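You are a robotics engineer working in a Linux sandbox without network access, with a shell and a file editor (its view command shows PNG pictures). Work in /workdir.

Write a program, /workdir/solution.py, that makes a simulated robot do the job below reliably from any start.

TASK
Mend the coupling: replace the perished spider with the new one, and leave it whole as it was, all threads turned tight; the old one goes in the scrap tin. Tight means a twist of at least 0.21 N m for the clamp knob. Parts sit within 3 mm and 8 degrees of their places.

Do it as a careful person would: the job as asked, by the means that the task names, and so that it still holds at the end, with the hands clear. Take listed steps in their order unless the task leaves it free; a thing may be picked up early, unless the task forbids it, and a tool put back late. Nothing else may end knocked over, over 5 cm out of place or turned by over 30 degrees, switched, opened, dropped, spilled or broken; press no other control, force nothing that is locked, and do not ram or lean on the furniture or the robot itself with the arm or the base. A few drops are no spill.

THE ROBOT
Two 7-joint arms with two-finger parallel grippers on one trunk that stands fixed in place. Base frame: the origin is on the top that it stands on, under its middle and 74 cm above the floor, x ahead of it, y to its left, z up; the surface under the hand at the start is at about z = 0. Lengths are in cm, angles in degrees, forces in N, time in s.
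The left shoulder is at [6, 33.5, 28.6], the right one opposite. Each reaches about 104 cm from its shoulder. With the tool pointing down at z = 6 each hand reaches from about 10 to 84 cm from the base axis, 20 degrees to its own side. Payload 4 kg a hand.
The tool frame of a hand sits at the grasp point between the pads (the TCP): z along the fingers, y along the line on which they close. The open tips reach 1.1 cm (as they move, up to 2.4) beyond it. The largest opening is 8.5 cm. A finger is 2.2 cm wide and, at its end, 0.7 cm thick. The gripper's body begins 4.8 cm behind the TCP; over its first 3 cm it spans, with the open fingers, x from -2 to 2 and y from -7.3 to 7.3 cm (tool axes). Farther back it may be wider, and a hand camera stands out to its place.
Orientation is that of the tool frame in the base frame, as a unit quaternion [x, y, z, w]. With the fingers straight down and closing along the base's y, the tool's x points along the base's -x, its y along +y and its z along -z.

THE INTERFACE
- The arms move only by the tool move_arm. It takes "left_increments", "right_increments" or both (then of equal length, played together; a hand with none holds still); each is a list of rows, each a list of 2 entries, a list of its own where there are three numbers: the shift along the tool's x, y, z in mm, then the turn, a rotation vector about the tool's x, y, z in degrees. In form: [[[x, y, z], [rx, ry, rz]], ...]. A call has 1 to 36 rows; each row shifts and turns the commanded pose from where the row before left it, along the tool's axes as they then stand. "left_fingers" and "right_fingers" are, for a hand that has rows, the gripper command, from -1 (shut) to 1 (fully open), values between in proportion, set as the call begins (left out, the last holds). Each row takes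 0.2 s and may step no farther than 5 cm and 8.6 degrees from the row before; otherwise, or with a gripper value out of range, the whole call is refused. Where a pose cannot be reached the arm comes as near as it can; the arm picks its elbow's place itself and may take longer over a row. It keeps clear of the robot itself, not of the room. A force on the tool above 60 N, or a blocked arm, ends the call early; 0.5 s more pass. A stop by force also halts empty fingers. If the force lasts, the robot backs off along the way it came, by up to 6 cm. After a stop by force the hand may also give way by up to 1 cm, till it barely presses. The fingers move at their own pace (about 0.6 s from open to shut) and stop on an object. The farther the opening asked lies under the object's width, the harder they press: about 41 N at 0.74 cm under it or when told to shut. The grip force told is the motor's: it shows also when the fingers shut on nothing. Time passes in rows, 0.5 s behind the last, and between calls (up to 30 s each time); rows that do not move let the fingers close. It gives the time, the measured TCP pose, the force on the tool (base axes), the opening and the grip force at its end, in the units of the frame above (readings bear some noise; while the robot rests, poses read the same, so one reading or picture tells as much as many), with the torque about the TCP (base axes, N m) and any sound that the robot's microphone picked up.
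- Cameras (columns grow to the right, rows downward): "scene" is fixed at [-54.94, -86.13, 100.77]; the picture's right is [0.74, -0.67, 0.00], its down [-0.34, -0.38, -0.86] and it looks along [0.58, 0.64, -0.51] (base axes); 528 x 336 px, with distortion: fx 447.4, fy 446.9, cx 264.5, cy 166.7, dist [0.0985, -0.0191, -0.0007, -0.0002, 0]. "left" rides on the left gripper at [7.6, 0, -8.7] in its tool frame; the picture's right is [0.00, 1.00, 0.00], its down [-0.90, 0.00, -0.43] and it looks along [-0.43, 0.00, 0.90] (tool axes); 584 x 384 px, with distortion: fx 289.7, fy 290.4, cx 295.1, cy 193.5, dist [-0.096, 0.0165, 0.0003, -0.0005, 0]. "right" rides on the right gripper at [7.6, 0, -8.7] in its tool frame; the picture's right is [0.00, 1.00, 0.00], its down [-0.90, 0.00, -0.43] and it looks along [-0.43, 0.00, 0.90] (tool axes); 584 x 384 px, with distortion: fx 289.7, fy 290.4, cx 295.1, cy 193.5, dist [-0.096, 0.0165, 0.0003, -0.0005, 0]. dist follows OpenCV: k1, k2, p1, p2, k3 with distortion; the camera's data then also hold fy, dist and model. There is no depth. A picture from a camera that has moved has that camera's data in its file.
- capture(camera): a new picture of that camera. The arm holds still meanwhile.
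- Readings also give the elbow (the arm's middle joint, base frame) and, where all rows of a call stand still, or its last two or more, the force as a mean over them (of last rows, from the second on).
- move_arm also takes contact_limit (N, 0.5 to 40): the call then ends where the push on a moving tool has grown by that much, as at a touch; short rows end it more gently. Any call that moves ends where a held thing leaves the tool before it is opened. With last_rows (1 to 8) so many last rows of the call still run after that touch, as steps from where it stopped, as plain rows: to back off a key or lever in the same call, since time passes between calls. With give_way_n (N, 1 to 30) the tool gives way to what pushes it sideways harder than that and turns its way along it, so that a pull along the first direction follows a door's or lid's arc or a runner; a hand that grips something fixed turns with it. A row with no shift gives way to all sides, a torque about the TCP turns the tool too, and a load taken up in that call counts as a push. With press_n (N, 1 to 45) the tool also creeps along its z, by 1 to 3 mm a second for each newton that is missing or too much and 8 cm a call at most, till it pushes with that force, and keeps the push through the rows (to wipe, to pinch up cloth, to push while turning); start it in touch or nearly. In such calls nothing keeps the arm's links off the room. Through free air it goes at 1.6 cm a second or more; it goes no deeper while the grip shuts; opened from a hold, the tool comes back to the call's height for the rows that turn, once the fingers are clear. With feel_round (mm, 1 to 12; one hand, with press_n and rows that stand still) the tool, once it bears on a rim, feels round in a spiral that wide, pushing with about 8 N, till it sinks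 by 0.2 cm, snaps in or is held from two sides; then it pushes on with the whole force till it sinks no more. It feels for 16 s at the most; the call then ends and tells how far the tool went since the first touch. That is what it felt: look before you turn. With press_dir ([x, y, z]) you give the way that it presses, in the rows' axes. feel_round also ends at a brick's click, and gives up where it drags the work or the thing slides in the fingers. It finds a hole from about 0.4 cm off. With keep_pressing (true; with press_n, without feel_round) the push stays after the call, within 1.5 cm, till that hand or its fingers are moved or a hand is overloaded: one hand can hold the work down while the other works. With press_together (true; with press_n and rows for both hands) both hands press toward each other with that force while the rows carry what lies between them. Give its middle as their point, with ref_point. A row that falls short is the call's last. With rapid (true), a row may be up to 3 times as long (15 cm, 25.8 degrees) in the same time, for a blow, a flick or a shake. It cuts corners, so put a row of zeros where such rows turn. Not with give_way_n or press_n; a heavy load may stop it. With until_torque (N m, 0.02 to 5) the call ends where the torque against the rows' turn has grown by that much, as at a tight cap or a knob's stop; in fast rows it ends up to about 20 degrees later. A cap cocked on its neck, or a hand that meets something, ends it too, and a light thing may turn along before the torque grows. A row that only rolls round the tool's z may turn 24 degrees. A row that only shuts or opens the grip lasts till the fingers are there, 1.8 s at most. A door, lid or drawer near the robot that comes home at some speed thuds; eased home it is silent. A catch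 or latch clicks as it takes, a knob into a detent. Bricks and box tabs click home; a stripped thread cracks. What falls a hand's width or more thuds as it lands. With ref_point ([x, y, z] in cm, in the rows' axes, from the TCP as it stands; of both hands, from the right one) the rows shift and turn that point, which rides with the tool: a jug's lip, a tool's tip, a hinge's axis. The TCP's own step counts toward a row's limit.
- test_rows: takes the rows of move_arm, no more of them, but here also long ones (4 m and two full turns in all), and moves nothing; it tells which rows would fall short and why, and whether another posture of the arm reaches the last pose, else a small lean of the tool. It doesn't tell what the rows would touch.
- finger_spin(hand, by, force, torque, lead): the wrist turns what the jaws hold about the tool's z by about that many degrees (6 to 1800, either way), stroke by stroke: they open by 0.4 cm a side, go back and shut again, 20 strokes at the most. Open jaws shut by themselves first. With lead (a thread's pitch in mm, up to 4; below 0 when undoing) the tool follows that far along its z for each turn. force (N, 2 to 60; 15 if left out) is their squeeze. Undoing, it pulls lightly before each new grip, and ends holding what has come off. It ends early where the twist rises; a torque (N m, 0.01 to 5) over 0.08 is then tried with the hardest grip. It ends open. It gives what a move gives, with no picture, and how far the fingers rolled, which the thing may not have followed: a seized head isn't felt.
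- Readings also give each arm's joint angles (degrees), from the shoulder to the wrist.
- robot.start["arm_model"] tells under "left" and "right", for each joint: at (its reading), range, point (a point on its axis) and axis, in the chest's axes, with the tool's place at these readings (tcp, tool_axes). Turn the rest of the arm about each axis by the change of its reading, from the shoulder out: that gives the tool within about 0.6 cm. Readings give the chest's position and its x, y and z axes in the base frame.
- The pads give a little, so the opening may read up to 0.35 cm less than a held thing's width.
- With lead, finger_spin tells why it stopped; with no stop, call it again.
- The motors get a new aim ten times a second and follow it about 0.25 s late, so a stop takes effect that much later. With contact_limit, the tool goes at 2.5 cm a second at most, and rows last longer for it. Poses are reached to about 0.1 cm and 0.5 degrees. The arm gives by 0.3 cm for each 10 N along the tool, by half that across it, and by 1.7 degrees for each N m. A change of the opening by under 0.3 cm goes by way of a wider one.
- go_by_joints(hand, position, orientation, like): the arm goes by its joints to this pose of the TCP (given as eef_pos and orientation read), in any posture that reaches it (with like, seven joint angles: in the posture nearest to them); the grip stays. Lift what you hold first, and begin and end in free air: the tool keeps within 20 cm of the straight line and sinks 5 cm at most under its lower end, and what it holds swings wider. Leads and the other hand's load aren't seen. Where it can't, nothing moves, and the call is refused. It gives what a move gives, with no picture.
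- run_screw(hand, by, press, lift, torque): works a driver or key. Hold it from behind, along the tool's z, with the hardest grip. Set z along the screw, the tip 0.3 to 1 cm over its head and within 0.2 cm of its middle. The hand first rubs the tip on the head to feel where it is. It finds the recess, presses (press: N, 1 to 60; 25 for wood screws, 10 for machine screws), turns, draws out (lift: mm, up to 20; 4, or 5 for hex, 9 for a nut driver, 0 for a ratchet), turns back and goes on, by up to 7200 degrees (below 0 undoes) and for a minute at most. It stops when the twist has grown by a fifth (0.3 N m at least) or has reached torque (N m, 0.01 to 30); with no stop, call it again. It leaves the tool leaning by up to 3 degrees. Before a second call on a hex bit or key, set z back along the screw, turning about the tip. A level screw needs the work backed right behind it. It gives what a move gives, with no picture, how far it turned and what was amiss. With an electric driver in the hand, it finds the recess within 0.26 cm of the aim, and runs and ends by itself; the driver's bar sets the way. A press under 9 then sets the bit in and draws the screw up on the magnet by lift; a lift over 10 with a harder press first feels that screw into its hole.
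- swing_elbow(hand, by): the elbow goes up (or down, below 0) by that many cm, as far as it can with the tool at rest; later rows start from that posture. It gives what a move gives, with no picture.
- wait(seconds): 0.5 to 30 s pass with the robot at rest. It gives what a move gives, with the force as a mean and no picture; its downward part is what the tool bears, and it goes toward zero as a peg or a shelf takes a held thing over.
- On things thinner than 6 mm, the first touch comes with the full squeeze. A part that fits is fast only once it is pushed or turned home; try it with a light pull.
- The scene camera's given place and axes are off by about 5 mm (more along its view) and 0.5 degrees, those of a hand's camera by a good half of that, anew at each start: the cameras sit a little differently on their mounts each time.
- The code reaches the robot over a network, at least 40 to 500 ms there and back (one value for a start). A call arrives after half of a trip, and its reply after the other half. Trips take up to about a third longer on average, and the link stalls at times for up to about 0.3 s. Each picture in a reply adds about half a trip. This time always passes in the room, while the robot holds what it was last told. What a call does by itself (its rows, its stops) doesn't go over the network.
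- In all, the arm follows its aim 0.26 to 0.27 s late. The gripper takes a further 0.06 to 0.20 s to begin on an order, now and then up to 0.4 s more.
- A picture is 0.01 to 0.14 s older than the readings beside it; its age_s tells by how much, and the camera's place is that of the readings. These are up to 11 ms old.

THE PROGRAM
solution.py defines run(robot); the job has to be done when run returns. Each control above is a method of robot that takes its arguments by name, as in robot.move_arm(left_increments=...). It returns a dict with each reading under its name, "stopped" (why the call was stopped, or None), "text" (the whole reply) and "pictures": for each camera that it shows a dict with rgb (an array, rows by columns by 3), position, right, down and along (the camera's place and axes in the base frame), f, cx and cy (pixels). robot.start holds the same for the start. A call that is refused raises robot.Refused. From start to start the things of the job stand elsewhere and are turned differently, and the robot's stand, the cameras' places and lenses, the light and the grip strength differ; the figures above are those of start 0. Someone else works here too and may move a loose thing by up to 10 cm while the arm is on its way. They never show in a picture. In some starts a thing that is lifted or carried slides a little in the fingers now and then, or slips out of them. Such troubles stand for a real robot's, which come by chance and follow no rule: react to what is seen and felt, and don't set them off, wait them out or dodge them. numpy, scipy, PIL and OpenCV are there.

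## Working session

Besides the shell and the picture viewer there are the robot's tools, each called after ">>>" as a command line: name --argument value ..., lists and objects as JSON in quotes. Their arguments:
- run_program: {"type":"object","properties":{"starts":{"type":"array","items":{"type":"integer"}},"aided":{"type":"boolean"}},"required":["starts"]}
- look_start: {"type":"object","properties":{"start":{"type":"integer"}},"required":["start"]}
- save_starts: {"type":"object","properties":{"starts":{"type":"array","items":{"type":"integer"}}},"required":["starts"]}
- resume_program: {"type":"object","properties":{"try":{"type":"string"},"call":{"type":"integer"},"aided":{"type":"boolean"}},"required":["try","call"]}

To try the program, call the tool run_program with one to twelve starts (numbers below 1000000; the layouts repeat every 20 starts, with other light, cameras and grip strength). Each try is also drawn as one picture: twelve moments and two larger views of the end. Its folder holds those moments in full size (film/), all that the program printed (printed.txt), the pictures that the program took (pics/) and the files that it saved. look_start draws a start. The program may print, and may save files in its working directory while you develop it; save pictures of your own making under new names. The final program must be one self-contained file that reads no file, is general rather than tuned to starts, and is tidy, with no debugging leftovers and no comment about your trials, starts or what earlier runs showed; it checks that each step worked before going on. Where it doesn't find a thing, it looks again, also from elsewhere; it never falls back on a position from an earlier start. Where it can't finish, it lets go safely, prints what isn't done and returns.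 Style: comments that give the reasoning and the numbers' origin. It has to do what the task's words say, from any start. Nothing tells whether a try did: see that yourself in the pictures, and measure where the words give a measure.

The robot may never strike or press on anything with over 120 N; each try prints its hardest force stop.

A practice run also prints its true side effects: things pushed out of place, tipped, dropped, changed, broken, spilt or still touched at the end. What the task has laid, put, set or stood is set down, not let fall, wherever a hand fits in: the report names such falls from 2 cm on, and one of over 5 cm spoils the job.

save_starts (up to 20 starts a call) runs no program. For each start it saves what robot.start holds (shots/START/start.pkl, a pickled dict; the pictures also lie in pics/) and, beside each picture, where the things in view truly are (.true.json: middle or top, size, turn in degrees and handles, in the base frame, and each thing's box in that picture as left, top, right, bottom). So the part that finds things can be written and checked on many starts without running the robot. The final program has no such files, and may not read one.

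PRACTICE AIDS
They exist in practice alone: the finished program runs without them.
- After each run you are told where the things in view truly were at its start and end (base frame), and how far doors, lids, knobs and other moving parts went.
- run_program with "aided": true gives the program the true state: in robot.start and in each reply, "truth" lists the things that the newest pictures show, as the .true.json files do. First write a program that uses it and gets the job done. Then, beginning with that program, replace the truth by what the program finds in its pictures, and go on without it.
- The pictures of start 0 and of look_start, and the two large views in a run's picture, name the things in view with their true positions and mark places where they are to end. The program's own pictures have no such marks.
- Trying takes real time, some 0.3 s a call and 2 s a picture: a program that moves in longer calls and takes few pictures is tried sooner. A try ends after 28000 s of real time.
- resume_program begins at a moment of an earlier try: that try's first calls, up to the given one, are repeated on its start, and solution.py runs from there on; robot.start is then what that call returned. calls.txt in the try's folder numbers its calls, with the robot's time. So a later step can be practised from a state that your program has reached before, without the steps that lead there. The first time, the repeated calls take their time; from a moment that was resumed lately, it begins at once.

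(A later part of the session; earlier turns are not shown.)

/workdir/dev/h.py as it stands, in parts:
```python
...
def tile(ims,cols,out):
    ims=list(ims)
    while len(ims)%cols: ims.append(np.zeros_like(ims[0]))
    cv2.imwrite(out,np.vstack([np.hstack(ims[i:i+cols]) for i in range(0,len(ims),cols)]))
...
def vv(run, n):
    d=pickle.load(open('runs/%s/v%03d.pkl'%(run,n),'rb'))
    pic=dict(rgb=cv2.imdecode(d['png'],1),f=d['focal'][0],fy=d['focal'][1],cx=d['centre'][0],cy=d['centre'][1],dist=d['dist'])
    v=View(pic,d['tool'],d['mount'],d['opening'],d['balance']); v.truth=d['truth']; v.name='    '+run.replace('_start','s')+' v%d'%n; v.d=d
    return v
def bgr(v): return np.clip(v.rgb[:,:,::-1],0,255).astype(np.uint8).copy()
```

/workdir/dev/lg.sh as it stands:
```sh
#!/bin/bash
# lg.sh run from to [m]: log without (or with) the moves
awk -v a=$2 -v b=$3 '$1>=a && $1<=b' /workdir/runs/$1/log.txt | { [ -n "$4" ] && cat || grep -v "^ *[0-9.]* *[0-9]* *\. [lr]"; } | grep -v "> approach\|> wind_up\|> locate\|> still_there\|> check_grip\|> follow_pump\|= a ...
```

```bash
cd /workdir; cat runs/018_start13/printed.txt; dev/lg.sh 018_start13 60 130 | head -60; echo ......; dev/lg.sh 018_start13 380 500 | head -90
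```

```text
[96] Trying again: no clear way to a viewpoint.
[409] Trying again: the perished spider has left the fingers.
[461] Trying again: the fingers did not close on the perished spider.
[514] Trying again: the fingers did not close on the perished spider.
[536] Trying again: no clear way to take the perished spider.
[536] Trying again: no clear way to take the perished spider.
[536] Trying again: no clear way to take the perished spider.
[536] Trying again: no clear way to take the perished spider.
[536] Trying again: no clear way to take the perished spider.
[550] Not done: put the perished spider in the scrap tin; fit the new spider; fit the pulley hub; screw the clamp knob tight; check the scrap tin; bring the hand clear.
[550] calls 273 views 44 cpu 66
 62.5 33 < approach [19.36 24.98 19.5 ] lean [ 0. -0.]
 62.5 34 * view 11
 62.5 34 = recognise new spider 2 views 162 [18.88 24.99 2.02] yaw 8.7 tilt 1.3 score 0.77
 62.5 34 < inspect True [18.88 24.98 2.01] yaw 8.8 tilt 0.0 TRUE [18.9, 25.0, 2.1] yaw 99.0 tilt 0
 62.5 34 < locate [18.88 24.98 2.01] yaw 8.8 tilt 0.0 TRUE [18.9, 25.0, 2.1] yaw 99.0 tilt 0
 70.7 36 < approach [19.35 24.99 38. ] lean [ 0. -0.]
 70.7 37 * view 12
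 75.1 39 < approach [19.35 24.99 38. ] lean [ 0. -0.]
 75.1 40 * view 13
 75.1 40 > inspect scrap tin
 83.3 42 < approach [-11.87 38.26 19.5 ] lean [ 0. -0.]
 83.3 43 * view 14
 88.5 45 < approach [-11.87 38.26 19.5 ] lean [ 0. -0.]
 88.5 46 * view 15
 88.5 46 = recognise scrap tin 2 views 18 [ 7.36 33.48 1.4 ] yaw 80.6 tilt 0.0 score 0.21
 88.5 46 < inspect False None TRUE [38.0, 9.0, 2.8] yaw -90.0 tilt 0
 88.5 46 > inspect scrap tin
 88.5 47 . test left hand would fall short: row 13, 14, 15, 16, 17, 18, 19, 20, 22, 23, 24, 25, 26, 27, 28 (row 13: the arm would meet the robot's body; short by 3.5 cm and 7.
 96.3 48 . swing_elbow {'hand': 'left', 'by': 30} [12.75, 37.09, 70.1] None , 87.1, 134.2] right_elbow: [6.23, -33.36, 70.95] chest position: [-0.01, 0.01, 28.58] chest axes: 
 96.3 49 . test left hand would fall short: row 13, 14, 15, 16, 17, 18, 19, 23, 24, 25, 26, 27, 28 (row 13: the arm would meet the robot's body; short by 2.4 cm and 5.0 degree
 96.3 50 . test left hand would fall short: row 13, 14, 15, 16, 17, 18, 19, 23, 24, 25, 26, 27 (row 13: the arm would meet the robot's body; short by 2.4 cm and 5.0 degrees; a
 96.3 51 . test left hand would fall short: row 13, 14, 15, 16, 17, 18, 19, 20, 21, 23, 24, 25, 26, 27, 28 (row 13: the arm would meet the robot's body; short by 0.9 cm and 2.
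 96.3 52 . test left hand would fall short: row 13, 14, 15, 16, 17, 18, 23, 24, 25, 26, 27, 28 (row 13: the arm would meet the robot's body; short by 3.9 cm and 7.0 degrees; a
 96.3 53 . test left hand would fall short: row 14, 15, 16, 17, 18, 19, 20, 21, 22, 23, 27, 28, 29, 30, 31, 32 (row 14: the arm would meet the robot's body; short by 0.9 cm an
 96.3 54 . test left hand would fall short: row 13, 14, 15, 16, 17, 18, 19, 23, 24, 25, 26 (row 13: the arm would meet the robot's body; short by 2.4 cm and 5.0 degrees; anoth
 96.3 55 . test left hand would fall short: row 13, 14, 15, 16, 17, 18, 19, 20, 21, 22, 23, 24, 25, 26, 27 (row 13: the arm would meet the robot's body; short by 1.9 cm and 3.
 96.3 56 . test left hand would fall short: row 13, 14, 15, 16, 17, 18, 19, 20, 21, 23, 24, 25, 26, 27 (row 13: the arm would meet the robot's body; short by 0.9 cm and 2.0 de
 96.3 57 . test left hand would fall short: row 13, 14, 15, 16, 17, 18, 23, 24, 25, 26, 27 (row 13: the arm would meet the robot's body; short by 3.9 cm and 7.0 degrees; anoth
 96.3 58 . test left hand would fall short: row 14, 15, 16, 17, 18, 19, 20, 21, 23, 24, 25, 26, 27, 28 (row 14: the arm would meet the robot's body; short by 1.4 cm and 4.0 de
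 96.3 59 . test left hand would fall short: row 13, 14, 15, 16, 17, 18, 19, 20, 21, 25, 26, 27, 28, 29, 30 (row 13: the arm would meet the robot's body; short by 3.7 cm and 6.
 96.3 60 . test left hand would fall short: row 14, 15, 16, 17, 18, 19, 20, 21, 22, 23, 27, 28, 29, 30, 31 (row 14: the arm would meet the robot's body; short by 0.9 cm and 2.
 96.3 61 . test left hand would fall short: row 15, 16, 17, 18, 19, 20, 21, 22, 23, 24, 26, 27, 28, 29, 30, 31, 32 (row 15: the arm would meet the robot's body; short by 1.2 c
 96.3 62 . test left hand would fall short: row 14, 15, 16, 17, 18, 19, 20, 21, 22, 29, 30, 31, 32 (row 14: the arm would meet the robot's body; short by 2.9 cm and 7.0 degree
 96.3 63 . test left hand would fall short: row 13, 14, 15, 16, 17, 18, 19, 20, 21, 22, 23, 24, 25, 26 (row 13: the arm would meet the robot's body; short by 1.9 cm and 3.0 de
 96.3 64 . test left hand would fall short: row 13, 14, 15, 16, 17, 18, 19, 20, 21, 23, 24, 25, 26 (row 13: the arm would meet the robot's body; short by 0.9 cm and 2.0 degree
 96.3 65 . test left hand would fall short: row 13, 14, 15, 16, 17, 18, 24, 25, 26 (row 13: the arm would meet the robot's body; short by 3.9 cm and 7.0 degrees; another postu
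 96.3 66 . test left hand would fall short: row 13, 14, 15, 16, 17, 18, 19, 21, 22, 23, 24, 25, 26 (row 13: the arm would meet the robot's body; short by 3.7 cm and 6.0 degree
 96.3 67 . test left hand would fall short: row 13, 14, 15, 16, 17, 18, 19, 20, 21, 22, 23, 24, 25, 26, 27, 28 (row 13: the arm would meet the robot's body; short by 1.7 cm an
 96.3 68 . test left hand would fall short: row 14, 15, 16, 17, 18, 19, 20, 21, 23, 24, 25, 26, 27 (row 14: the arm would meet the robot's body; short by 1.4 cm and 4.0 degree
 96.3 69 . test left hand would fall short: row 13, 14, 15, 16, 17, 18, 19, 20, 21, 25, 26, 27, 28, 29 (row 13: the arm would meet the robot's body; short by 3.7 cm and 6.0 de
 96.3 70 . test left hand would fall short: row 14, 15, 16, 17, 18, 19, 20, 21, 22, 23, 27, 28, 29, 30 (row 14: the arm would meet the robot's body; short by 0.9 cm and 2.0 de
 96.3 71 . test left hand would fall short: row 15, 16, 17, 18, 19, 20, 21, 22, 23, 24, 26, 27, 28, 29, 30, 31 (row 15: the arm would meet the robot's body; short by 1.2 cm an
 96.3 72 . test left hand would fall short: row 14, 15, 16, 17, 18, 19, 20, 21, 22, 29, 30, 31 (row 14: the arm would meet the robot's body; short by 2.9 cm and 7.0 degrees; a
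 96.3 73 . test left hand would fall short: row 13, 14, 15, 16, 17, 18, 19, 20, 21, 22, 23, 24, 25 (row 13: the arm would meet the robot's body; short by 1.9 cm and 3.0 degree
 96.3 74 . test left hand would fall short: row 16, 17, 18, 19, 20, 21, 22, 23, 24, 26, 27, 28, 29, 30, 31, 32 (row 16: the arm would meet the robot's body; short by 1.0 cm an
 96.3 75 . test left hand would fall short: row 13, 14, 15, 16, 17, 18, 19, 20, 24 (row 13: the arm would meet the robot's body; short by 1.1 cm and 2.0 degrees; another postu
 96.3 76 . test left hand would fall short: row 13, 14, 15, 16, 17, 18, 19, 21, 22, 23, 24, 25 (row 13: the arm would meet the robot's body; short by 3.7 cm and 6.0 degrees; a
 96.3 77 . test left hand would fall short: row 13, 14, 15, 16, 17, 18, 19, 20, 21, 22, 23, 24, 25, 26, 27 (row 13: the arm would meet the robot's body; short by 1.7 cm and 2.
 96.3 78 . test left hand would fall short: row 14, 15, 16, 17, 18, 19, 20, 21, 23, 24, 25, 26 (row 14: the arm would meet the robot's body; short by 1.4 cm and 4.0 degrees; a
 96.3 79 . test left hand would fall short: row 13, 14, 15, 16, 17, 18, 19, 20, 21, 25, 26, 27, 28 (row 13: the arm would meet the robot's body; short by 3.7 cm and 6.0 degree
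 96.3 80 . test left hand would fall short: row 13, 14, 15, 16, 17, 18, 19, 20, 21, 22, 23, 24, 25, 26, 27, 28, 29 (row 13: the arm would meet the robot's body; short by 2.5 c
 96.3 81 . test left hand would fall short: row 15, 16, 17, 18, 19, 20, 21, 22, 23, 24, 26, 27, 28, 29, 30 (row 15: the arm would meet the robot's body; short by 1.2 cm and 3.
 96.3 82 . test left hand would fall short: row 14, 15, 16, 17, 18, 19, 20, 21, 22 (row 14: the arm would meet the robot's body; short by 2.9 cm and 7.0 degrees; another postu
 96.3 83 . test left hand would fall short: row 16, 17, 18, 19, 20, 21, 22, 23, 24, 26, 27, 28, 29, 30, 31 (row 16: the arm would meet the robot's body; short by 1.0 cm and 3.
 96.3 84 . test left hand would fall short: row 13, 14, 15, 16, 17, 18, 19, 20, 24 (row 13: the arm would meet the robot's body; short by 1.1 cm and 2.0 degrees; another postu
 96.3 85 . test left hand would fall short: row 13, 14, 15, 16, 17, 18, 19, 21, 22, 23, 24 (row 13: the arm would meet the robot's body; short by 3.7 cm and 6.0 degrees; anoth
 96.3 86 . test left hand would fall short: row 13, 14, 15, 16, 17, 18, 19, 20, 21, 22, 23, 24, 25, 26 (row 13: the arm would meet the robot's body; short by 1.7 cm and 2.0 de
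 96.3 87 . test left hand would fall short: row 13, 14, 15, 16, 17, 18, 19, 20, 21, 22, 23, 24, 25, 26, 27, 28, 29 (row 13: the arm would meet the robot's body; short by 2.5 c
 96.3 88 . test left hand would fall short: row 16, 17, 18, 19, 20, 21, 22, 23, 24, 26, 27, 28, 29, 30 (row 16: the arm would meet the robot's body; short by 1.0 cm and 3.0 de
 96.3 89 . test left hand would fall short: row 13, 14, 15, 16, 17, 18, 19, 20, 24 (row 13: the arm would meet the robot's body; short by 1.1 cm and 2.0 degrees; another postu
......
 381.2 199 < approach [29.56 28.93 11.82] lean [-0. 0.]
 382.5 201 * view 27
 382.5 201 = recognise perished spider 1 views 6 [29.53 28.92 9.97] yaw -0.2 tilt 1.1 score 0.57
 382.5 201 < still_there True [29.54 28.91 9.99] yaw -0.2 tilt 0.0 TRUE [29.5, 28.9, 9.9] yaw -90.0 tilt 0
 398.7 207 * view 28
 398.7 207 = recognise perished spider 1 views 6 [29.44 28.99 15.81] yaw -0.4 tilt 1.3 score 0.57
 398.7 207 < check_grip grip [-0.04 0.01 1.83] axis [-0. -0. -1.] world [29.46 28.98 15.84] yaw -0.3 tilt 0.1 TRUE [29.4, 29.0, 15.7] yaw -90.0 tilt 0
 398.7 207 > see_tin
 398.7 207 < locate [38. 9.02 2.8 ] yaw -0.2 tilt 0.0 TRUE [38.0, 9.0, 2.8] yaw -90.0 tilt 0
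 403.7 209 < approach [38. 9.02 19.5 ] lean [ 0. -0.]
 403.7 210 * view 29
 403.7 210 = recognise scrap tin 1 views 18 [38.01 8.99 2.8 ] yaw -0.8 tilt 0.0 score 0.56
 403.7 210 < still_there True [38.01 8.99 2.8 ] yaw -0.8 tilt 0.0 TRUE [38.0, 9.0, 2.8] yaw -90.0 tilt 0
 403.7 210 < locate [38.01 8.99 2.8 ] yaw -0.8 tilt 0.0 TRUE [38.0, 9.0, 2.8] yaw -90.0 tilt 0
 403.7 210 > set_down
 409.0 212 PRINT Trying again: the perished spider has left the fingers.
 409.0 212 > scrap
 409.0 212 > pick perished spider
 413.4 214 < approach [38.01 9.01 38. ] lean [ 0. -0.]
 415.0 216 * view 30
 419.6 218 < approach [38.01 9.01 38. ] lean [ 0. -0.]
 419.6 219 * view 31
 419.6 219 > inspect perished spider
 424.9 221 < approach [41.1 16.94 19.5 ] lean [ 0. -0.]
 424.9 222 * view 32
 430.0 224 < approach [41.1 16.94 19.5 ] lean [ 0. -0.]
 430.0 225 * view 33
 430.0 225 = recognise perished spider 2 views 162 [41.19 17.17 3.26] yaw -0.2 tilt 37.0 score 0.74
 430.0 225 = recognise perished spider 2 views 162 [44.23 11.26 4.8 ] yaw -9.0 tilt 75.6 score 0.24
 430.0 225 < inspect True [41.19 17.17 3.26] yaw -0.2 tilt 37.0 TRUE [41.2, 17.2, 3.4] yaw 25.0 tilt 143
 430.0 225 < locate [41.19 17.17 3.26] yaw -0.2 tilt 37.0 TRUE [41.2, 17.2, 3.4] yaw 25.0 tilt 143
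 446.0 227 < approach [40.89 18.34 5.31] lean [-42.26 -10.62]
 447.5 229 * view 34
 447.5 229 = recognise perished spider 1 views 6 [41.21 17.25 3.49] yaw -0.7 tilt 36.9 score 0.68
 447.5 229 < still_there True [41.21 17.25 3.49] yaw -0.7 tilt 36.9 TRUE [41.2, 17.2, 3.4] yaw 25.0 tilt 143
 460.6 234 PRINT Trying again: the fingers did not close on the perished spider.
 460.6 234 > scrap
 460.6 234 > pick perished spider
 467.1 236 < approach [40.77 18.55 38. ] lean [ 0. -0.]
 468.9 238 * view 35
 473.3 240 < approach [40.77 18.55 38. ] lean [ 0. -0.]
 473.3 241 * view 36
 473.3 241 > inspect perished spider
 478.0 243 < approach [41.2 16.62 23.5 ] lean [ 0. -0.]
 478.0 244 * view 37
 483.2 246 < approach [41.2 16.62 19.5 ] lean [ 0. -0.]
 483.2 247 * view 38
 483.2 247 = recognise perished spider 2 views 162 [41.08 17.02 3.32] yaw -2.6 tilt 39.2 score 0.75
 483.2 247 = recognise perished spider 2 views 162 [43.66 9.08 4.18] yaw -1.5 tilt 77.7 score 0.28
 483.2 247 < inspect True [41.08 17.02 3.32] yaw -2.6 tilt 39.2 TRUE [41.1, 17.0, 3.5] yaw 22.0 tilt 141
 483.2 247 < locate [41.08 17.02 3.32] yaw -2.6 tilt 39.2 TRUE [41.1, 17.0, 3.5] yaw 22.0 tilt 141
 499.0 249 < approach [40.88 18.24 5.35] lean [-43.89 -7.37]
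```

View /workdir/runs/018_start13/film.png

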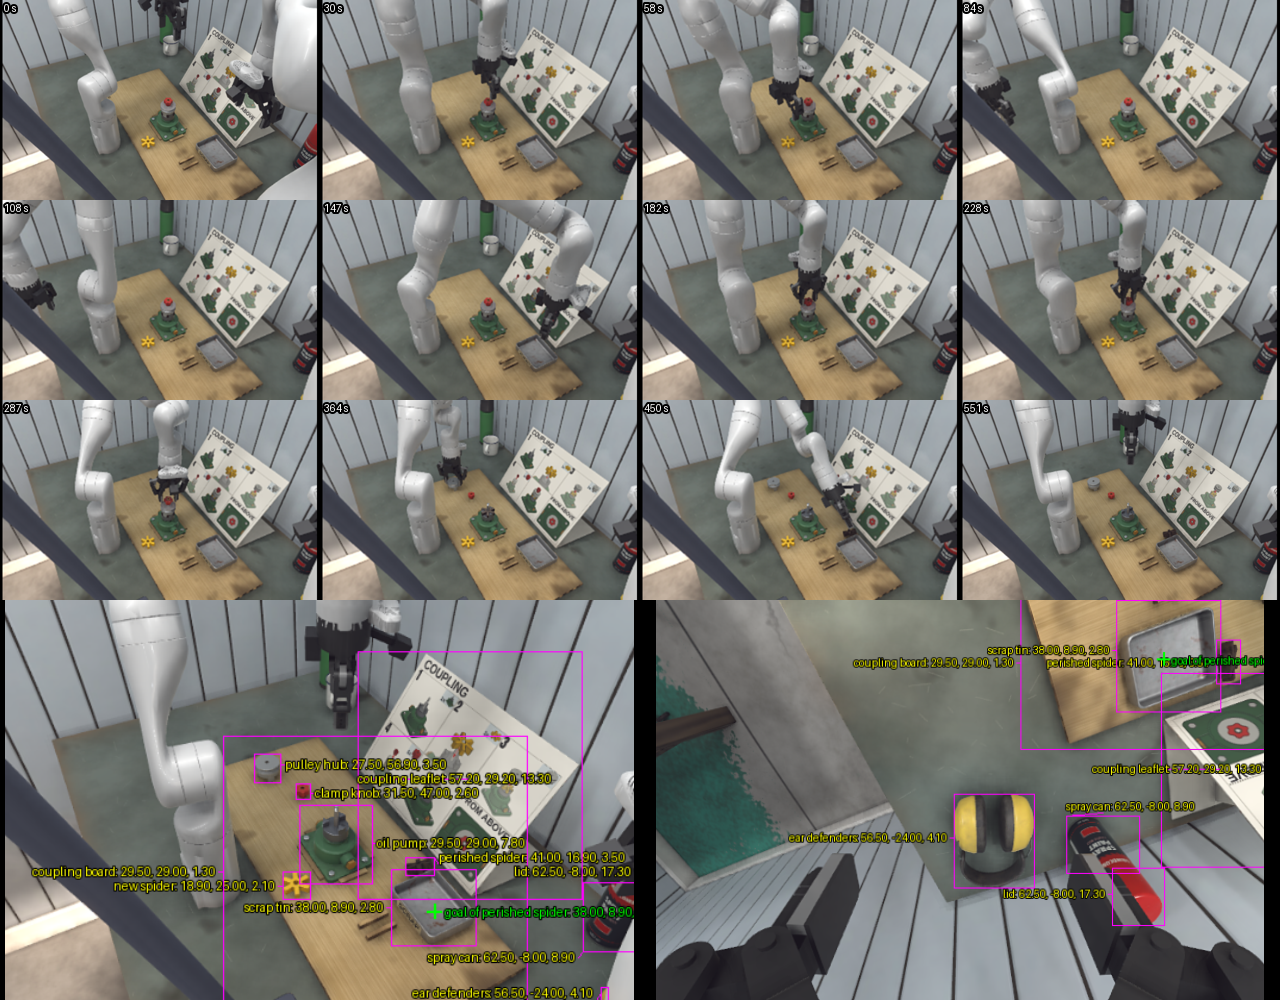

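```bash
cd /workdir; W=210 dev/lg.sh 018_start13 403 461 m | grep -v "test left" | head -60; python3 - <<'E'
exec(open('dev/h.py').read())
ims=[bgr(vv('018_start13',n)) for n in (29,32,33,34,39,43)]
tile(ims,2,'tmp/a.png')
E
```

```text
 403.7 209 . l 10 [38.1 8.93 19.58] yaw 143 lean [-0.3 0.2] f [ 0.4 0.3 -0.1] tz 0.0 w 5.27 q7 -16 el [23 31 67] 
 403.7 209 < approach [38. 9.02 19.5 ] lean [ 0. -0.]
 403.7 210 * view 29
 403.7 210 = recognise scrap tin 1 views 18 [38.01 8.99 2.8 ] yaw -0.8 tilt 0.0 score 0.56
 403.7 210 < still_there True [38.01 8.99 2.8 ] yaw -0.8 tilt 0.0 TRUE [38.0, 9.0, 2.8] yaw -90.0 tilt 0
 403.7 210 < locate [38.01 8.99 2.8 ] yaw -0.8 tilt 0.0 TRUE [38.0, 9.0, 2.8] yaw -90.0 tilt 0
 403.7 210 > set_down
 409.0 212 . l 10 [38.01 9.01 12.75] yaw 150 lean [0.1 0.6] f [ 0.5 -0.7 -0.2] tz 0.0 w 4.47 q7 -28 el [27 29 65] STOP9: the held thing left the tool; the commanded pose is now the measured one heard: thud
 409.0 212 PRINT Trying again: the perished spider has left the fingers.
 409.0 212 > scrap
 409.0 212 > pick perished spider
 413.4 214 . l 14 [38.01 8.98 38.11] yaw 140 lean [-0. -0.1] f [ 0.1 -0.4 0.3] tz 0.05 w 4.52 q7 -8 el [17 33 69] 
 413.4 214 < approach [38.01 9.01 38. ] lean [ 0. -0.]
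 415.0 215 . l 1 {'fingers': 1.0} [38.01 8.99 38.09] yaw 140 lean [-0. -0.1] f [ 0.1 -0.3 0.6] tz -0.01 w 8.53 q7 -8 el [17 33 69] 
 415.0 216 * view 30
 419.6 218 . l 11 [37.98 9. 38.01] yaw -170 lean [-0.1 -0. ] f [ 0.4 -0.4 -0.6] tz -0.01 w 8.53 q7 -54 el [16 32 69] 
 419.6 218 < approach [38.01 9.01 38. ] lean [ 0. -0.]
 419.6 219 * view 31
 419.6 219 > inspect perished spider
 424.9 221 . l 14 [41.17 17.06 19.49] yaw -142 lean [0.2 0.2] f [0.1 0.2 0.6] tz -0.03 w 8.53 q7 -72 el [20 32 68] 
 424.9 221 < approach [41.1 16.94 19.5 ] lean [ 0. -0.]
 424.9 222 * view 32
 430.0 224 . l 15 [41.06 16.85 19.53] yaw 138 lean [ 0.2 -0.4] f [-0.1 -0.5 -0.4] tz -0.01 w 8.53 q7 -2 el [22 36 67] 
 430.0 224 < approach [41.1 16.94 19.5 ] lean [ 0. -0.]
 430.0 225 * view 33
 430.0 225 = recognise perished spider 2 views 162 [41.19 17.17 3.26] yaw -0.2 tilt 37.0 score 0.74
 430.0 225 = recognise perished spider 2 views 162 [44.23 11.26 4.8 ] yaw -9.0 tilt 75.6 score 0.24
 430.0 225 < inspect True [41.19 17.17 3.26] yaw -0.2 tilt 37.0 TRUE [41.2, 17.2, 3.4] yaw 25.0 tilt 143
 430.0 225 < locate [41.19 17.17 3.26] yaw -0.2 tilt 37.0 TRUE [41.2, 17.2, 3.4] yaw 25.0 tilt 143
 446.0 227 . l 16 [40.77 18.41 9.75] yaw 153 lean [-42.3 -10.4] f [ 0.6 -0.4 0.6] tz -0.03 w 8.53 q7 42 el [26 59 54] 
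 446.0 227 < approach [40.89 18.34 5.31] lean [-42.26 -10.62]
 447.5 228 . l 1 {'fingers': 0.57} [40.85 18.35 9.8 ] yaw 153 lean [-42.3 -10.4] f [-0.2 0.6 0.1] tz 0.0 w 6.73 q7 42 el [26 59 54] 
 447.5 229 * view 34
 447.5 229 = recognise perished spider 1 views 6 [41.21 17.25 3.49] yaw -0.7 tilt 36.9 score 0.68
 447.5 229 < still_there True [41.21 17.25 3.49] yaw -0.7 tilt 36.9 TRUE [41.2, 17.2, 3.4] yaw 25.0 tilt 143
 450.1 230 . l 1 [40.81 18.42 9.03] yaw 153 lean [-42.4 -10.4] f [-0.7 -0.1 0.7] tz 0.01 w 6.73 q7 43 el [27 60 54] 
 455.6 231 . l 22 {'contact_limit': 4} [40.86 18.35 5.46] yaw 153 lean [-42.4 -10.4] f [ 0.4 -0.4 -0.2] tz 0.01 w 6.73 q7 45 el [30 60 50] 
 456.7 232 . l 1 [40.91 18.45 5.38] yaw 153 lean [-42.3 -10.4] f [ 0.7 -0.4 0.1] tz -0.02 w 6.73 q7 45 el [30 60 50] 
 458.3 233 . l 1 {'fingers': 0.06} [40.81 18.51 5.74] yaw 153 lean [-42.1 -10.5] f [-2.4 2.2 9.8] tz 0.04 w 4.69 q7 45 el [29 61 51] 
 460.6 234 . l 1 {'fingers': 0.43} [40.77 18.55 5.82] yaw 153 lean [-42.3 -10.4] f [-0.7 0.3 -0.2] tz -0.01 w 6.11 q7 45 el [29 60 51] 
 460.6 234 PRINT Trying again: the fingers did not close on the perished spider.
 460.6 234 > scrap
 460.6 234 > pick perished spider
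```

View /workdir/tmp/a.png

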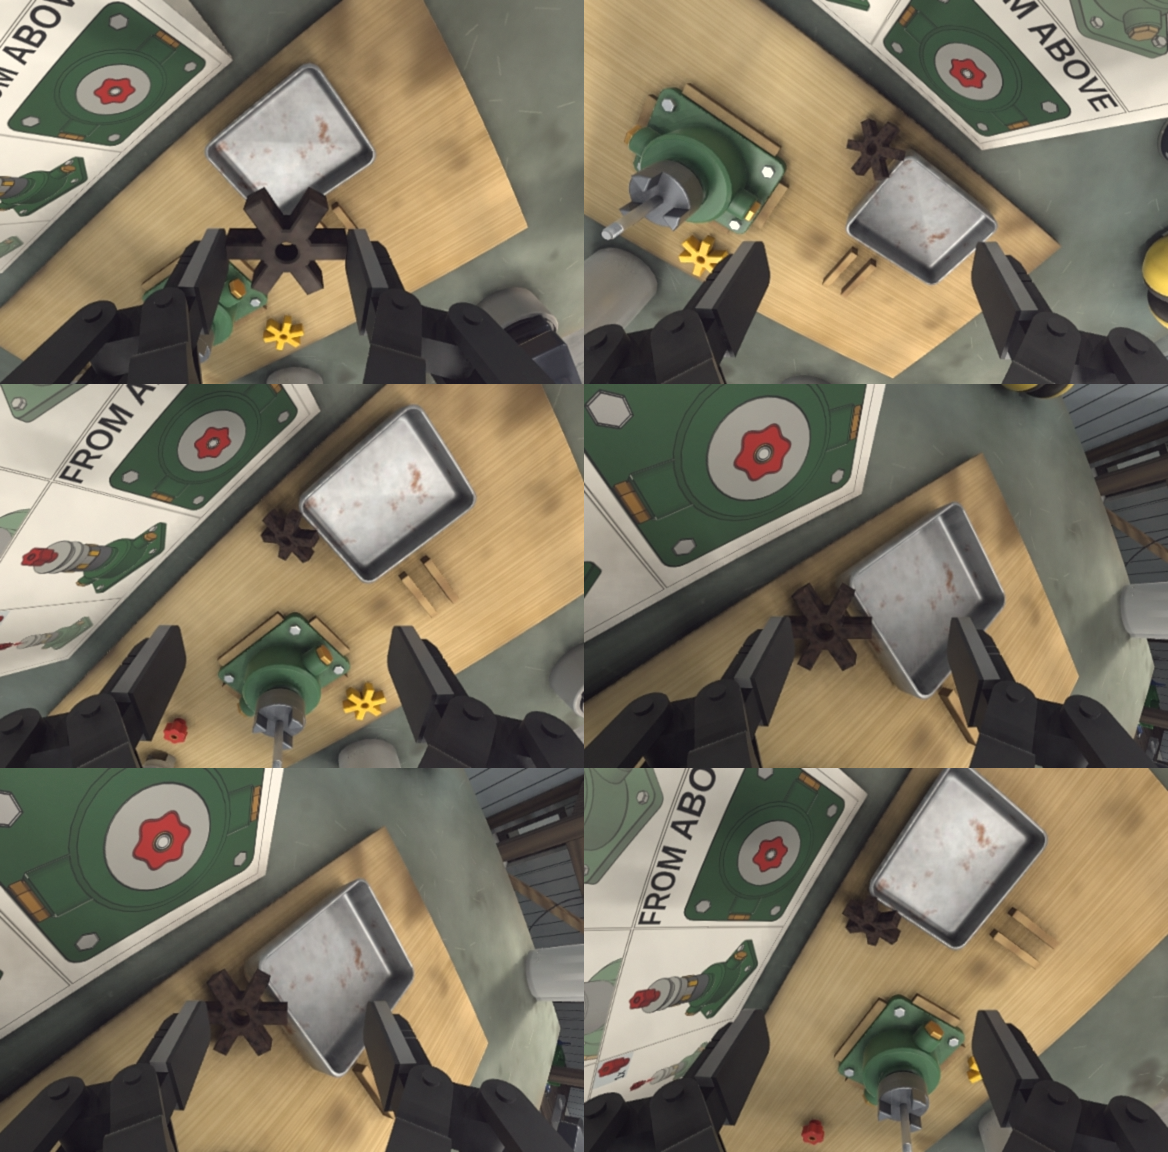

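```bash
cd /workdir; for d in runs/01[2-8]*; do if grep -q "left the fingers" $d/log.txt 2>/dev/null; then echo == $d; grep -B1 -A40 "PRINT.*left the fingers" $d/log.txt | grep "left the tool\|left the fingers\|< inspect" | sed 's/  */ /g' | cut -c1-170; fi; done; ls runs/018_start12 | grep -v "^v"; cat runs/018_start12/printed.txt; grep -l "left the tool" runs/0*/calls.txt runs/0*/printed.txt runs/0*/log.txt 2>/dev/null | head -30
```

```text
== runs/017_start13
 370.9 159 . l 22 {'contact_limit': 12} [29.55 29.01 19.2 ] yaw 165 lean [-0.2 0.1] f [0. 0. 0.4] tz 0.02 w 4.94 q7 49 stopped in row 22 (left hand): the held thing left 
 370.9 159 PRINT Trying again: the pulley hub has left the fingers.
== runs/017_start7
 378.7 183 . l 22 {'contact_limit': 12} [20.45 14.99 5.78] yaw 112 lean [7.5 2.9] f [-0.2 0.9 0.4] tz 0.03 w 4.82 q7 -27 stopped in row 14 (left hand): the held thing lef
 378.7 183 PRINT Trying again: the new spider has left the fingers.
== runs/018_start12
 386.4 199 . l 17 [27.56 55.49 21.45] yaw -140 lean [ 0.1 -0.3] f [0.1 0.5 0.4] tz -0.02 w 4.97 q7 -2 el [ 6 40 70] stopped in row 9 (left hand): the held thing left the 
 386.4 199 PRINT Trying again: the pulley hub has left the fingers.
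 402.0 212 < inspect True [26.72 56.95 3.38] yaw 25.9 tilt 0.0 TRUE [26.7, 57.0, 3.5] yaw -37.0 tilt 0 cpu 13.1
 442.3 224 . l 17 [27. 53.37 21.53] yaw -131 lean [ 0.5 -0. ] f [-0.5 1. -0.1] tz -0.03 w 4.88 q7 -14 el [ 5 39 70] stopped in row 9 (left hand): the held thing left the 
 442.3 224 PRINT Trying again: the pulley hub has left the fingers.
 459.3 237 < inspect True [24.61 58.4 3.43] yaw 41.7 tilt 0.0 TRUE [24.6, 58.4, 3.5] yaw -51.0 tilt 0 cpu 13.4
== runs/018_start13
 409.0 212 . l 10 [38.01 9.01 12.75] yaw 150 lean [0.1 0.6] f [ 0.5 -0.7 -0.2] tz 0.0 w 4.47 q7 -28 el [27 29 65] stopped in row 9 (left hand): the held thing left the to
 409.0 212 PRINT Trying again: the perished spider has left the fingers.
 430.0 225 < inspect True [41.19 17.17 3.26] yaw -0.2 tilt 37.0 TRUE [41.2, 17.2, 3.4] yaw 25.0 tilt 143 cpu 10.6
calls.txt
film
film.png
log.txt
pics
printed.txt
solution.py
[386] Trying again: the pulley hub has left the fingers.
[442] Trying again: the pulley hub has left the fingers.
[668] The knob is tightened to 0.49 N m.
[682] The coupling is mended.
[682] calls 345 views 59 cpu 99
runs/008_start12/log.txt
runs/008_start3/log.txt
runs/008_start9/log.txt
runs/010_start38/log.txt
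runs/017_start13/log.txt
runs/017_start7/log.txt
runs/018_start12/log.txt
runs/018_start13/log.txt
```

```bash
cd /workdir; W=200 dev/lg.sh 018_start8 560 800 m | tail -42; cat runs/018_start8/printed.txt
```

```text
[543] The knob is tightened to 0.46 N m.
[559] The coupling is mended.
[559] calls 304 views 47 cpu 60
```

```bash
cd /workdir; W=200 dev/lg.sh 018_start8 505 800 m | tail -42; for d in 008_start12 008_start3 008_start9 010_start38; do grep -h "left the tool" runs/$d/log.txt | cut -c1-150|head -2; done;  for d in runs/018*; do echo $d; grep -o "el \[[^]]*\]" $d/log.txt | tr -d '[]' | awk '{if(NR==1){a=b=$2;c=d=$3;e=f=$4} if($2<a)a=$2; if($2>b)b=$2; if($3<c)c=$3; if($3>d)d=$3; if($4<e)e=$4; if($4>f)f=$4} END{print a,b,"|",c,d,"|",e,f}'; grep -c swing_elbow $d/log.txt; done
```

```text
 533.4 281 . r 1 [ 34.43 -26.05 16.53] yaw -101 lean [-0.4 0.1] f [ 1. 0.9 -3.8] tz 0.13 w 2.98 q7 30 el [ 18 -44 67] 
 534.1 282 . r 1 [ 34.43 -26.05 16.53] yaw -103 lean [-0.4 0.1] f [ 1.6 0.1 -5. ] tz 0.14 w 2.98 q7 29 el [ 18 -44 67] 
 534.9 283 . r 1 [ 34.43 -26.05 16.53] yaw -105 lean [-0.3 0.2] f [ 1.6 -0.2 -3.7] tz 0.15 w 2.98 q7 28 el [ 18 -44 67] 
 535.7 284 . r 1 [ 34.43 -26.05 16.53] yaw -107 lean [-0.4 0.3] f [-2. 1.6 -0.3] tz 0.18 w 2.98 q7 26 el [ 18 -44 67] 
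 536.5 285 . r 1 [ 34.43 -26.05 16.53] yaw -109 lean [-0.3 0.2] f [-2. 2. -0.4] tz 0.16 w 2.98 q7 25 el [ 18 -43 67] 
 537.3 286 . r 1 [ 34.43 -26.05 16.53] yaw -111 lean [-0.3 0.2] f [-2. 1.1 -1.3] tz 0.2 w 2.98 q7 24 el [ 18 -43 68] 
 538.0 287 . r 1 [ 34.43 -26.05 16.53] yaw -113 lean [-0.3 0.2] f [-1.8 1.3 -4. ] tz 0.22 w 2.98 q7 22 el [ 18 -43 68] 
 538.8 288 . r 1 [ 34.43 -26.05 16.53] yaw -115 lean [-0.2 0.3] f [ 0.4 1.6 -4.8] tz 0.23 w 2.98 q7 21 el [ 17 -43 68] 
 539.6 289 . r 1 [ 34.43 -26.06 16.53] yaw -117 lean [-0. 0.3] f [0.5 0.9 0.4] tz 0.29 w 2.98 q7 19 el [ 18 -43 68] 
 540.4 290 . r 1 [ 34.43 -26.06 16.53] yaw -119 lean [-0. 0.3] f [ 0.2 0.9 -3.4] tz 0.34 w 2.98 q7 18 el [ 17 -42 68] 
 541.2 291 . r 1 [ 34.43 -26.06 16.53] yaw -121 lean [-0. 0.3] f [ 0.8 0.7 -4.5] tz 0.38 w 2.98 q7 17 el [ 17 -42 68] 
 542.0 292 . r 1 [ 34.43 -26.06 16.53] yaw -123 lean [-0. 0.3] f [ 0.7 -0.5 -4.2] tz 0.27 w 2.98 q7 15 el [ 17 -42 68] 
 542.7 293 . r 1 [ 34.43 -26.06 16.53] yaw -125 lean [-0. 0.3] f [ 1. 0.3 -3.3] tz 0.46 w 2.98 q7 14 el [ 17 -42 68] 
 542.7 293 PRINT The knob is tightened to 0.46 N m.
 545.1 294 . r 1 {'fingers': 0.03} [ 34.45 -26.06 16.33] yaw -126 lean [-0. 0.3] f [-0.1 0.3 -0.2] tz 0.05 w 4.41 q7 13 el [ 17 -42 68] 
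 546.7 295 . r 5 [ 34.43 -26.04 21.2 ] yaw -126 lean [-0. 0.3] f [-0.2 0.3 -0.3] tz -0.02 w 4.41 q7 22 el [ 13 -40 70] 
 546.7 295 > check_seated clamp knob 0.35
 546.7 296 * view 44
 546.7 296 = recognise clamp knob 1 views 6 [ 34.38 -26.05 14.52] yaw -19.4 tilt 3.2 score 0.80
 546.7 296 = recognise clamp knob 1 views 6 [ 34.34 -26.1 15.44] yaw 39.9 tilt 179.4 score 0.71
 546.7 296 < still_there True [ 34.36 -26.06 14.57] yaw -19.8 tilt 0.0 TRUE [34.4, -26.0, 14.6] yaw -140.0 tilt 0
 546.7 296 > scrapped
 546.7 296 > see_tin
 546.7 296 < locate [ 38.43 -51.15 2.83] yaw 109.4 tilt 0.0 TRUE [38.5, -51.1, 2.8] yaw 19.0 tilt 0
 551.5 298 . r 16 [ 38.46 -51.17 19.53] yaw 152 lean [0. 0.1] f [-1.2 0.2 0.5] tz 0.01 w 4.41 q7 -15 el [ 13 -46 68] 
 551.5 298 < approach [ 38.43 -51.15 19.5 ] lean [ 0. -0.]
 552.7 299 . r 1 {'fingers': 1.0} [ 38.46 -51.16 19.53] yaw 152 lean [0. 0.1] f [-0.2 -0.7 -0.9] tz -0.01 w 8.47 q7 -15 el [ 13 -46 68] 
 552.7 300 * view 45
 552.7 300 = recognise scrap tin 1 views 18 [ 38.45 -51.18 2.84] yaw 109.4 tilt 0.0 score 0.62
 552.7 300 < still_there True [ 38.45 -51.18 2.84] yaw 109.4 tilt 0.0 TRUE [38.5, -51.1, 2.8] yaw 19.0 tilt 0
 552.7 300 < locate [ 38.45 -51.18 2.84] yaw 109.4 tilt 0.0 TRUE [38.5, -51.1, 2.8] yaw 19.0 tilt 0
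 552.7 300 < locate [ 38.46 -51.17 2.57] yaw -74.8 tilt 0.0 TRUE [38.5, -51.2, 2.5] yaw -165.0 tilt 0
 552.7 301 * view 46
 552.7 301 = recognise perished spider 1 views 6 [ 38.47 -51.2 2.55] yaw -74.9 tilt 1.1 score 0.78
 552.7 301 < still_there True [ 38.47 -51.2 2.54] yaw -74.7 tilt 0.0 TRUE [38.5, -51.2, 2.5] yaw -165.0 tilt 0
 552.7 301 < locate [ 38.47 -51.2 2.54] yaw -74.7 tilt 0.0 TRUE [38.5, -51.2, 2.5] yaw -165.0 tilt 0
 552.7 301 > withdraw
 558.8 303 . r 17 [ 34.48 -26. 35.88] yaw -166 lean [-0.2 -0.3] f [-0.4 -0.2 -1. ] tz -0.05 w 8.47 q7 4 el [ 4 -32 71] 
 558.8 303 < approach [ 34.44 -26.07 36. ] lean [ 0. -0.]
 558.8 304 * view 47
 558.8 304 PRINT The coupling is mended.
 558.8 304 PRINT calls 304 views 47
[221.0] l go | p [26.34 17.48 17.05] e [-0.16 -0.01 -0.  ] [-0.28 -0.23 -0.09] f [-0.2 -0.6 -0.1] t [ 0.02 -0.01  0.02] w 4.99 0.2 q [ 73   5  39 132 
[229.3] l go | p [24.19  6.09  6.34] e [-0.    0.17 -0.  ] [-0.06 -0.22 -0.02] f [1.4 0.9 1.9] t [0.01 0.09 0.03] w 4.62 0.1 q [ 73  28  23 129 -24  2
[265.6] l go | p [34.39 52.17 19.37] e [-0.11  0.17 -0.  ] [-0.   -0.34  0.11] f [ 0.1 -0.4 -0.7] t [-0.03 -0.04 -0.01] w 0.0 31.6 q [ 12  18  60 117 
[174.2] l go | p [29.55 29.02 19.04] e [0.05 0.02 0.  ] [-0.11 -0.34  0.11] f [0.6 0.4 1.5] t [-0.02  0.03  0.  ] w 0.0 27.9 q [ 68  -2  58 132   3  4
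[253.9] l go | p [21.37  8.38  6.96] e [ 0.18  0.06 -0.01] [-0.02 -0.77  0.05] f [1.2 0.1 0.1] t [0.   0.05 0.02] w 4.53 0.0 q [ 69  24  14 134 -13  2
[85.4] r go | p [25.61  2.05 18.11] e [0. 0. 0.] [0. 0. 0.] f [-0.7 -0.4 -1.7] t [-0.01  0.02  0.01] w 4.73 0.0 q [62 38  2 82  0 85  1] stopped in ro
runs/018_start12
0 34 | -34 58 | 49 71
0
runs/018_start13
-8 30 | -33 64 | 48 71
1
runs/018_start14
-10 35 | -52 34 | 57 71
0
runs/018_start17
-4 35 | -33 57 | 50 71
0
runs/018_start2
4 34 | -34 54 | 57 71
0
runs/018_start8
-3 32 | -53 34 | 61 71
0
```

```bash
cd /workdir; for d in runs/018* runs/017*; do echo $d $(grep -h "still_there\|check_grip" $d/log.txt | grep "14\.6\] yaw" | sed 's/.*TRUE//; s/cpu.*//' | sed -n '1p;$p' | tr '\n' ' ') $(grep -h "tightened" $d/printed.txt); done; W=120 dev/lg.sh 018_start8 490 533 m | tail -22
```

```text
runs/018_start12 [29.5, 29.0, 14.6] yaw -90.0 tilt 0 [29.5, 29.0, 14.6] yaw -49.0 tilt 0 [668] The knob is tightened to 0.49 N m.
runs/018_start13 [29.5, 29.0, 14.6] yaw -90.0 tilt 0 [29.5, 29.0, 14.6] yaw -90.0 tilt 0
runs/018_start14 [29.5, -21.0, 14.6] yaw -90.0 tilt 0 [29.5, -21.0, 14.6] yaw -48.0 tilt 0 [616] The knob is tightened to 0.40 N m.
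runs/018_start17 [29.5, 29.0, 14.6] yaw -90.0 tilt 0 [29.5, 29.0, 14.6] yaw -48.0 tilt 0 [564] The knob is tightened to 0.40 N m.
runs/018_start2 [34.5, 24.0, 14.6] yaw -90.0 tilt 0 [34.4, 24.0, 14.6] yaw -48.0 tilt 0 [567] The knob is tightened to 0.36 N m.
runs/018_start8 [34.5, -26.0, 14.6] yaw -90.0 tilt 0 [34.4, -26.0, 14.6] yaw -140.0 tilt 0 [543] The knob is tightened to 0.46 N m.
runs/017_start1 [689] The knob is tightened to 0.37 N m.
runs/017_start13 [1141] The knob is tightened to 0.34 N m.
runs/017_start14
runs/017_start15 [611] The knob is tightened to 0.36 N m.
runs/017_start18 [629] The knob is tightened to 0.35 N m.
runs/017_start4 [558] The knob is tightened to 0.40 N m.
runs/017_start7 [664] The knob is tightened to 0.44 N m.
runs/017_start8
 497.1 260 . r 9 [ 34.53 -26.04 17.01] yaw -65 lean [-0.1 -0.5] f [-0.6 0.2 0.4] tz -0.02 w 4.43 q7 48 el [ 24 -53 61] 
 497.9 261 . r 1 [ 34.35 -26.07 16.96] yaw -65 lean [-0.4 -0.3] f [-0.5 0.5 0. ] tz 0.0 w 4.43 q7 47 el [ 24 -52 62] 
 498.6 262 . r 1 [ 34.44 -26.06 16.94] yaw -65 lean [-0.4 -0.2] f [-0.6 -0.7 0.9] tz -0.03 w 4.43 q7 47 el [ 24 -52 61] 
 499.8 263 . r 1 {'fingers': -0.48} [ 34.44 -26.05 16.95] yaw -65 lean [-0.3 -0.2] f [1.7 0.7 1.5] tz 0.01 w 3.08 q7 47 
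 503.0 264 . r 9 {'until_torque': 0.1} [ 34.42 -26. 16.85] yaw 95 lean [-0.4 -0.1] f [-1. 1.3 -0.5] tz 0.03 w 3.05 q7 -8
 504.0 265 . r 1 {'fingers': 0.04} [ 34.52 -26.05 16.84] yaw 95 lean [-0.4 -0.1] f [-0.3 0.2 -0.7] tz 0.04 w 4.44 q7 -80
 507.2 266 . r 9 [ 34.4 -26.08 16.79] yaw -65 lean [-0.1 -0.5] f [-0.7 0.1 0.1] tz -0.02 w 4.44 q7 47 el [ 24 -53 61] 
 508.8 267 . r 1 {'fingers': -0.48} [ 34.42 -26.07 16.8 ] yaw -65 lean [-0.1 -0.4] f [ 2.2 -1.3 0.1] tz 0.03 w 2.97 q7 4
 512.0 268 . r 9 {'until_torque': 0.1} [ 34.42 -25.99 16.75] yaw 95 lean [-0.1 -0.1] f [ 2.6 2.7 -0.5] tz 0.03 w 2.97 q7
 513.0 269 . r 1 {'fingers': 0.03} [ 34.3 -26.04 16.73] yaw 95 lean [-0.3 -0.3] f [-0.2 -0.3 -1.2] tz 0.02 w 4.39 q7 -81
 516.2 270 . r 9 [ 34.43 -26.08 16.81] yaw -65 lean [-0.1 -0.5] f [ 0.7 -0.5 -0.8] tz -0.02 w 4.39 q7 47 el [ 24 -52 62]
 517.9 271 . r 1 {'fingers': -0.48} [ 34.44 -26.08 16.81] yaw -65 lean [-0.3 -0.3] f [-0.2 -0.9 0.7] tz 0.02 w 3.06 q7 4
 521.1 272 . r 9 {'until_torque': 0.1} [ 34.41 -25.96 16.72] yaw 95 lean [-0.1 -0.2] f [-0.5 3.7 1.3] tz 0.0 w 3.06 q7 -
 522.1 273 . r 1 {'fingers': 0.05} [ 34.44 -26.08 16.6 ] yaw 95 lean [-0.1 -0.2] f [0.5 0.3 0.4] tz 0.01 w 4.43 q7 -80 e
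 525.4 274 . r 9 [ 34.46 -26.12 16.67] yaw -65 lean [-0.2 -0.4] f [ 1. -0.6 -0.8] tz -0.06 w 4.43 q7 46 el [ 24 -53 61] 
 526.8 275 . r 1 {'fingers': -0.48} [ 34.43 -26.08 16.65] yaw -65 lean [-0.2 -0.1] f [ 0.2 -1.5 0.8] tz 0.01 w 3.07 q7 4
 527.9 276 . r 9 {'until_torque': 0.1} [ 34.43 -26.04 16.54] yaw -92 lean [-0.6 0. ] f [ 1.4 0.7 -0.5] tz -0.08 w 2.98 q
 527.9 276 > tighten
 529.5 277 . r 1 [ 34.43 -26.04 16.54] yaw -94 lean [-0.4 0.1] f [-0.1 -0.4 -0.8] tz -0.03 w 2.98 q7 36 el [ 19 -45 67] 
 530.3 278 . r 1 [ 34.43 -26.04 16.54] yaw -95 lean [-0.4 0.1] f [ 1.4 0.9 -0.9] tz 0.08 w 2.98 q7 35 el [ 19 -45 67] 
 531.8 279 . r 1 [ 34.43 -26.04 16.54] yaw -98 lean [-0.4 0.1] f [ 0.4 1.4 -4.7] tz 0.12 w 2.98 q7 33 el [ 18 -45 67] 
 532.6 280 . r 1 [ 34.43 -26.04 16.53] yaw -99 lean [-0.4 0.1] f [ 1.1 0.5 -0.7] tz 0.08 w 2.98 q7 32 el [ 19 -45 67] 
```

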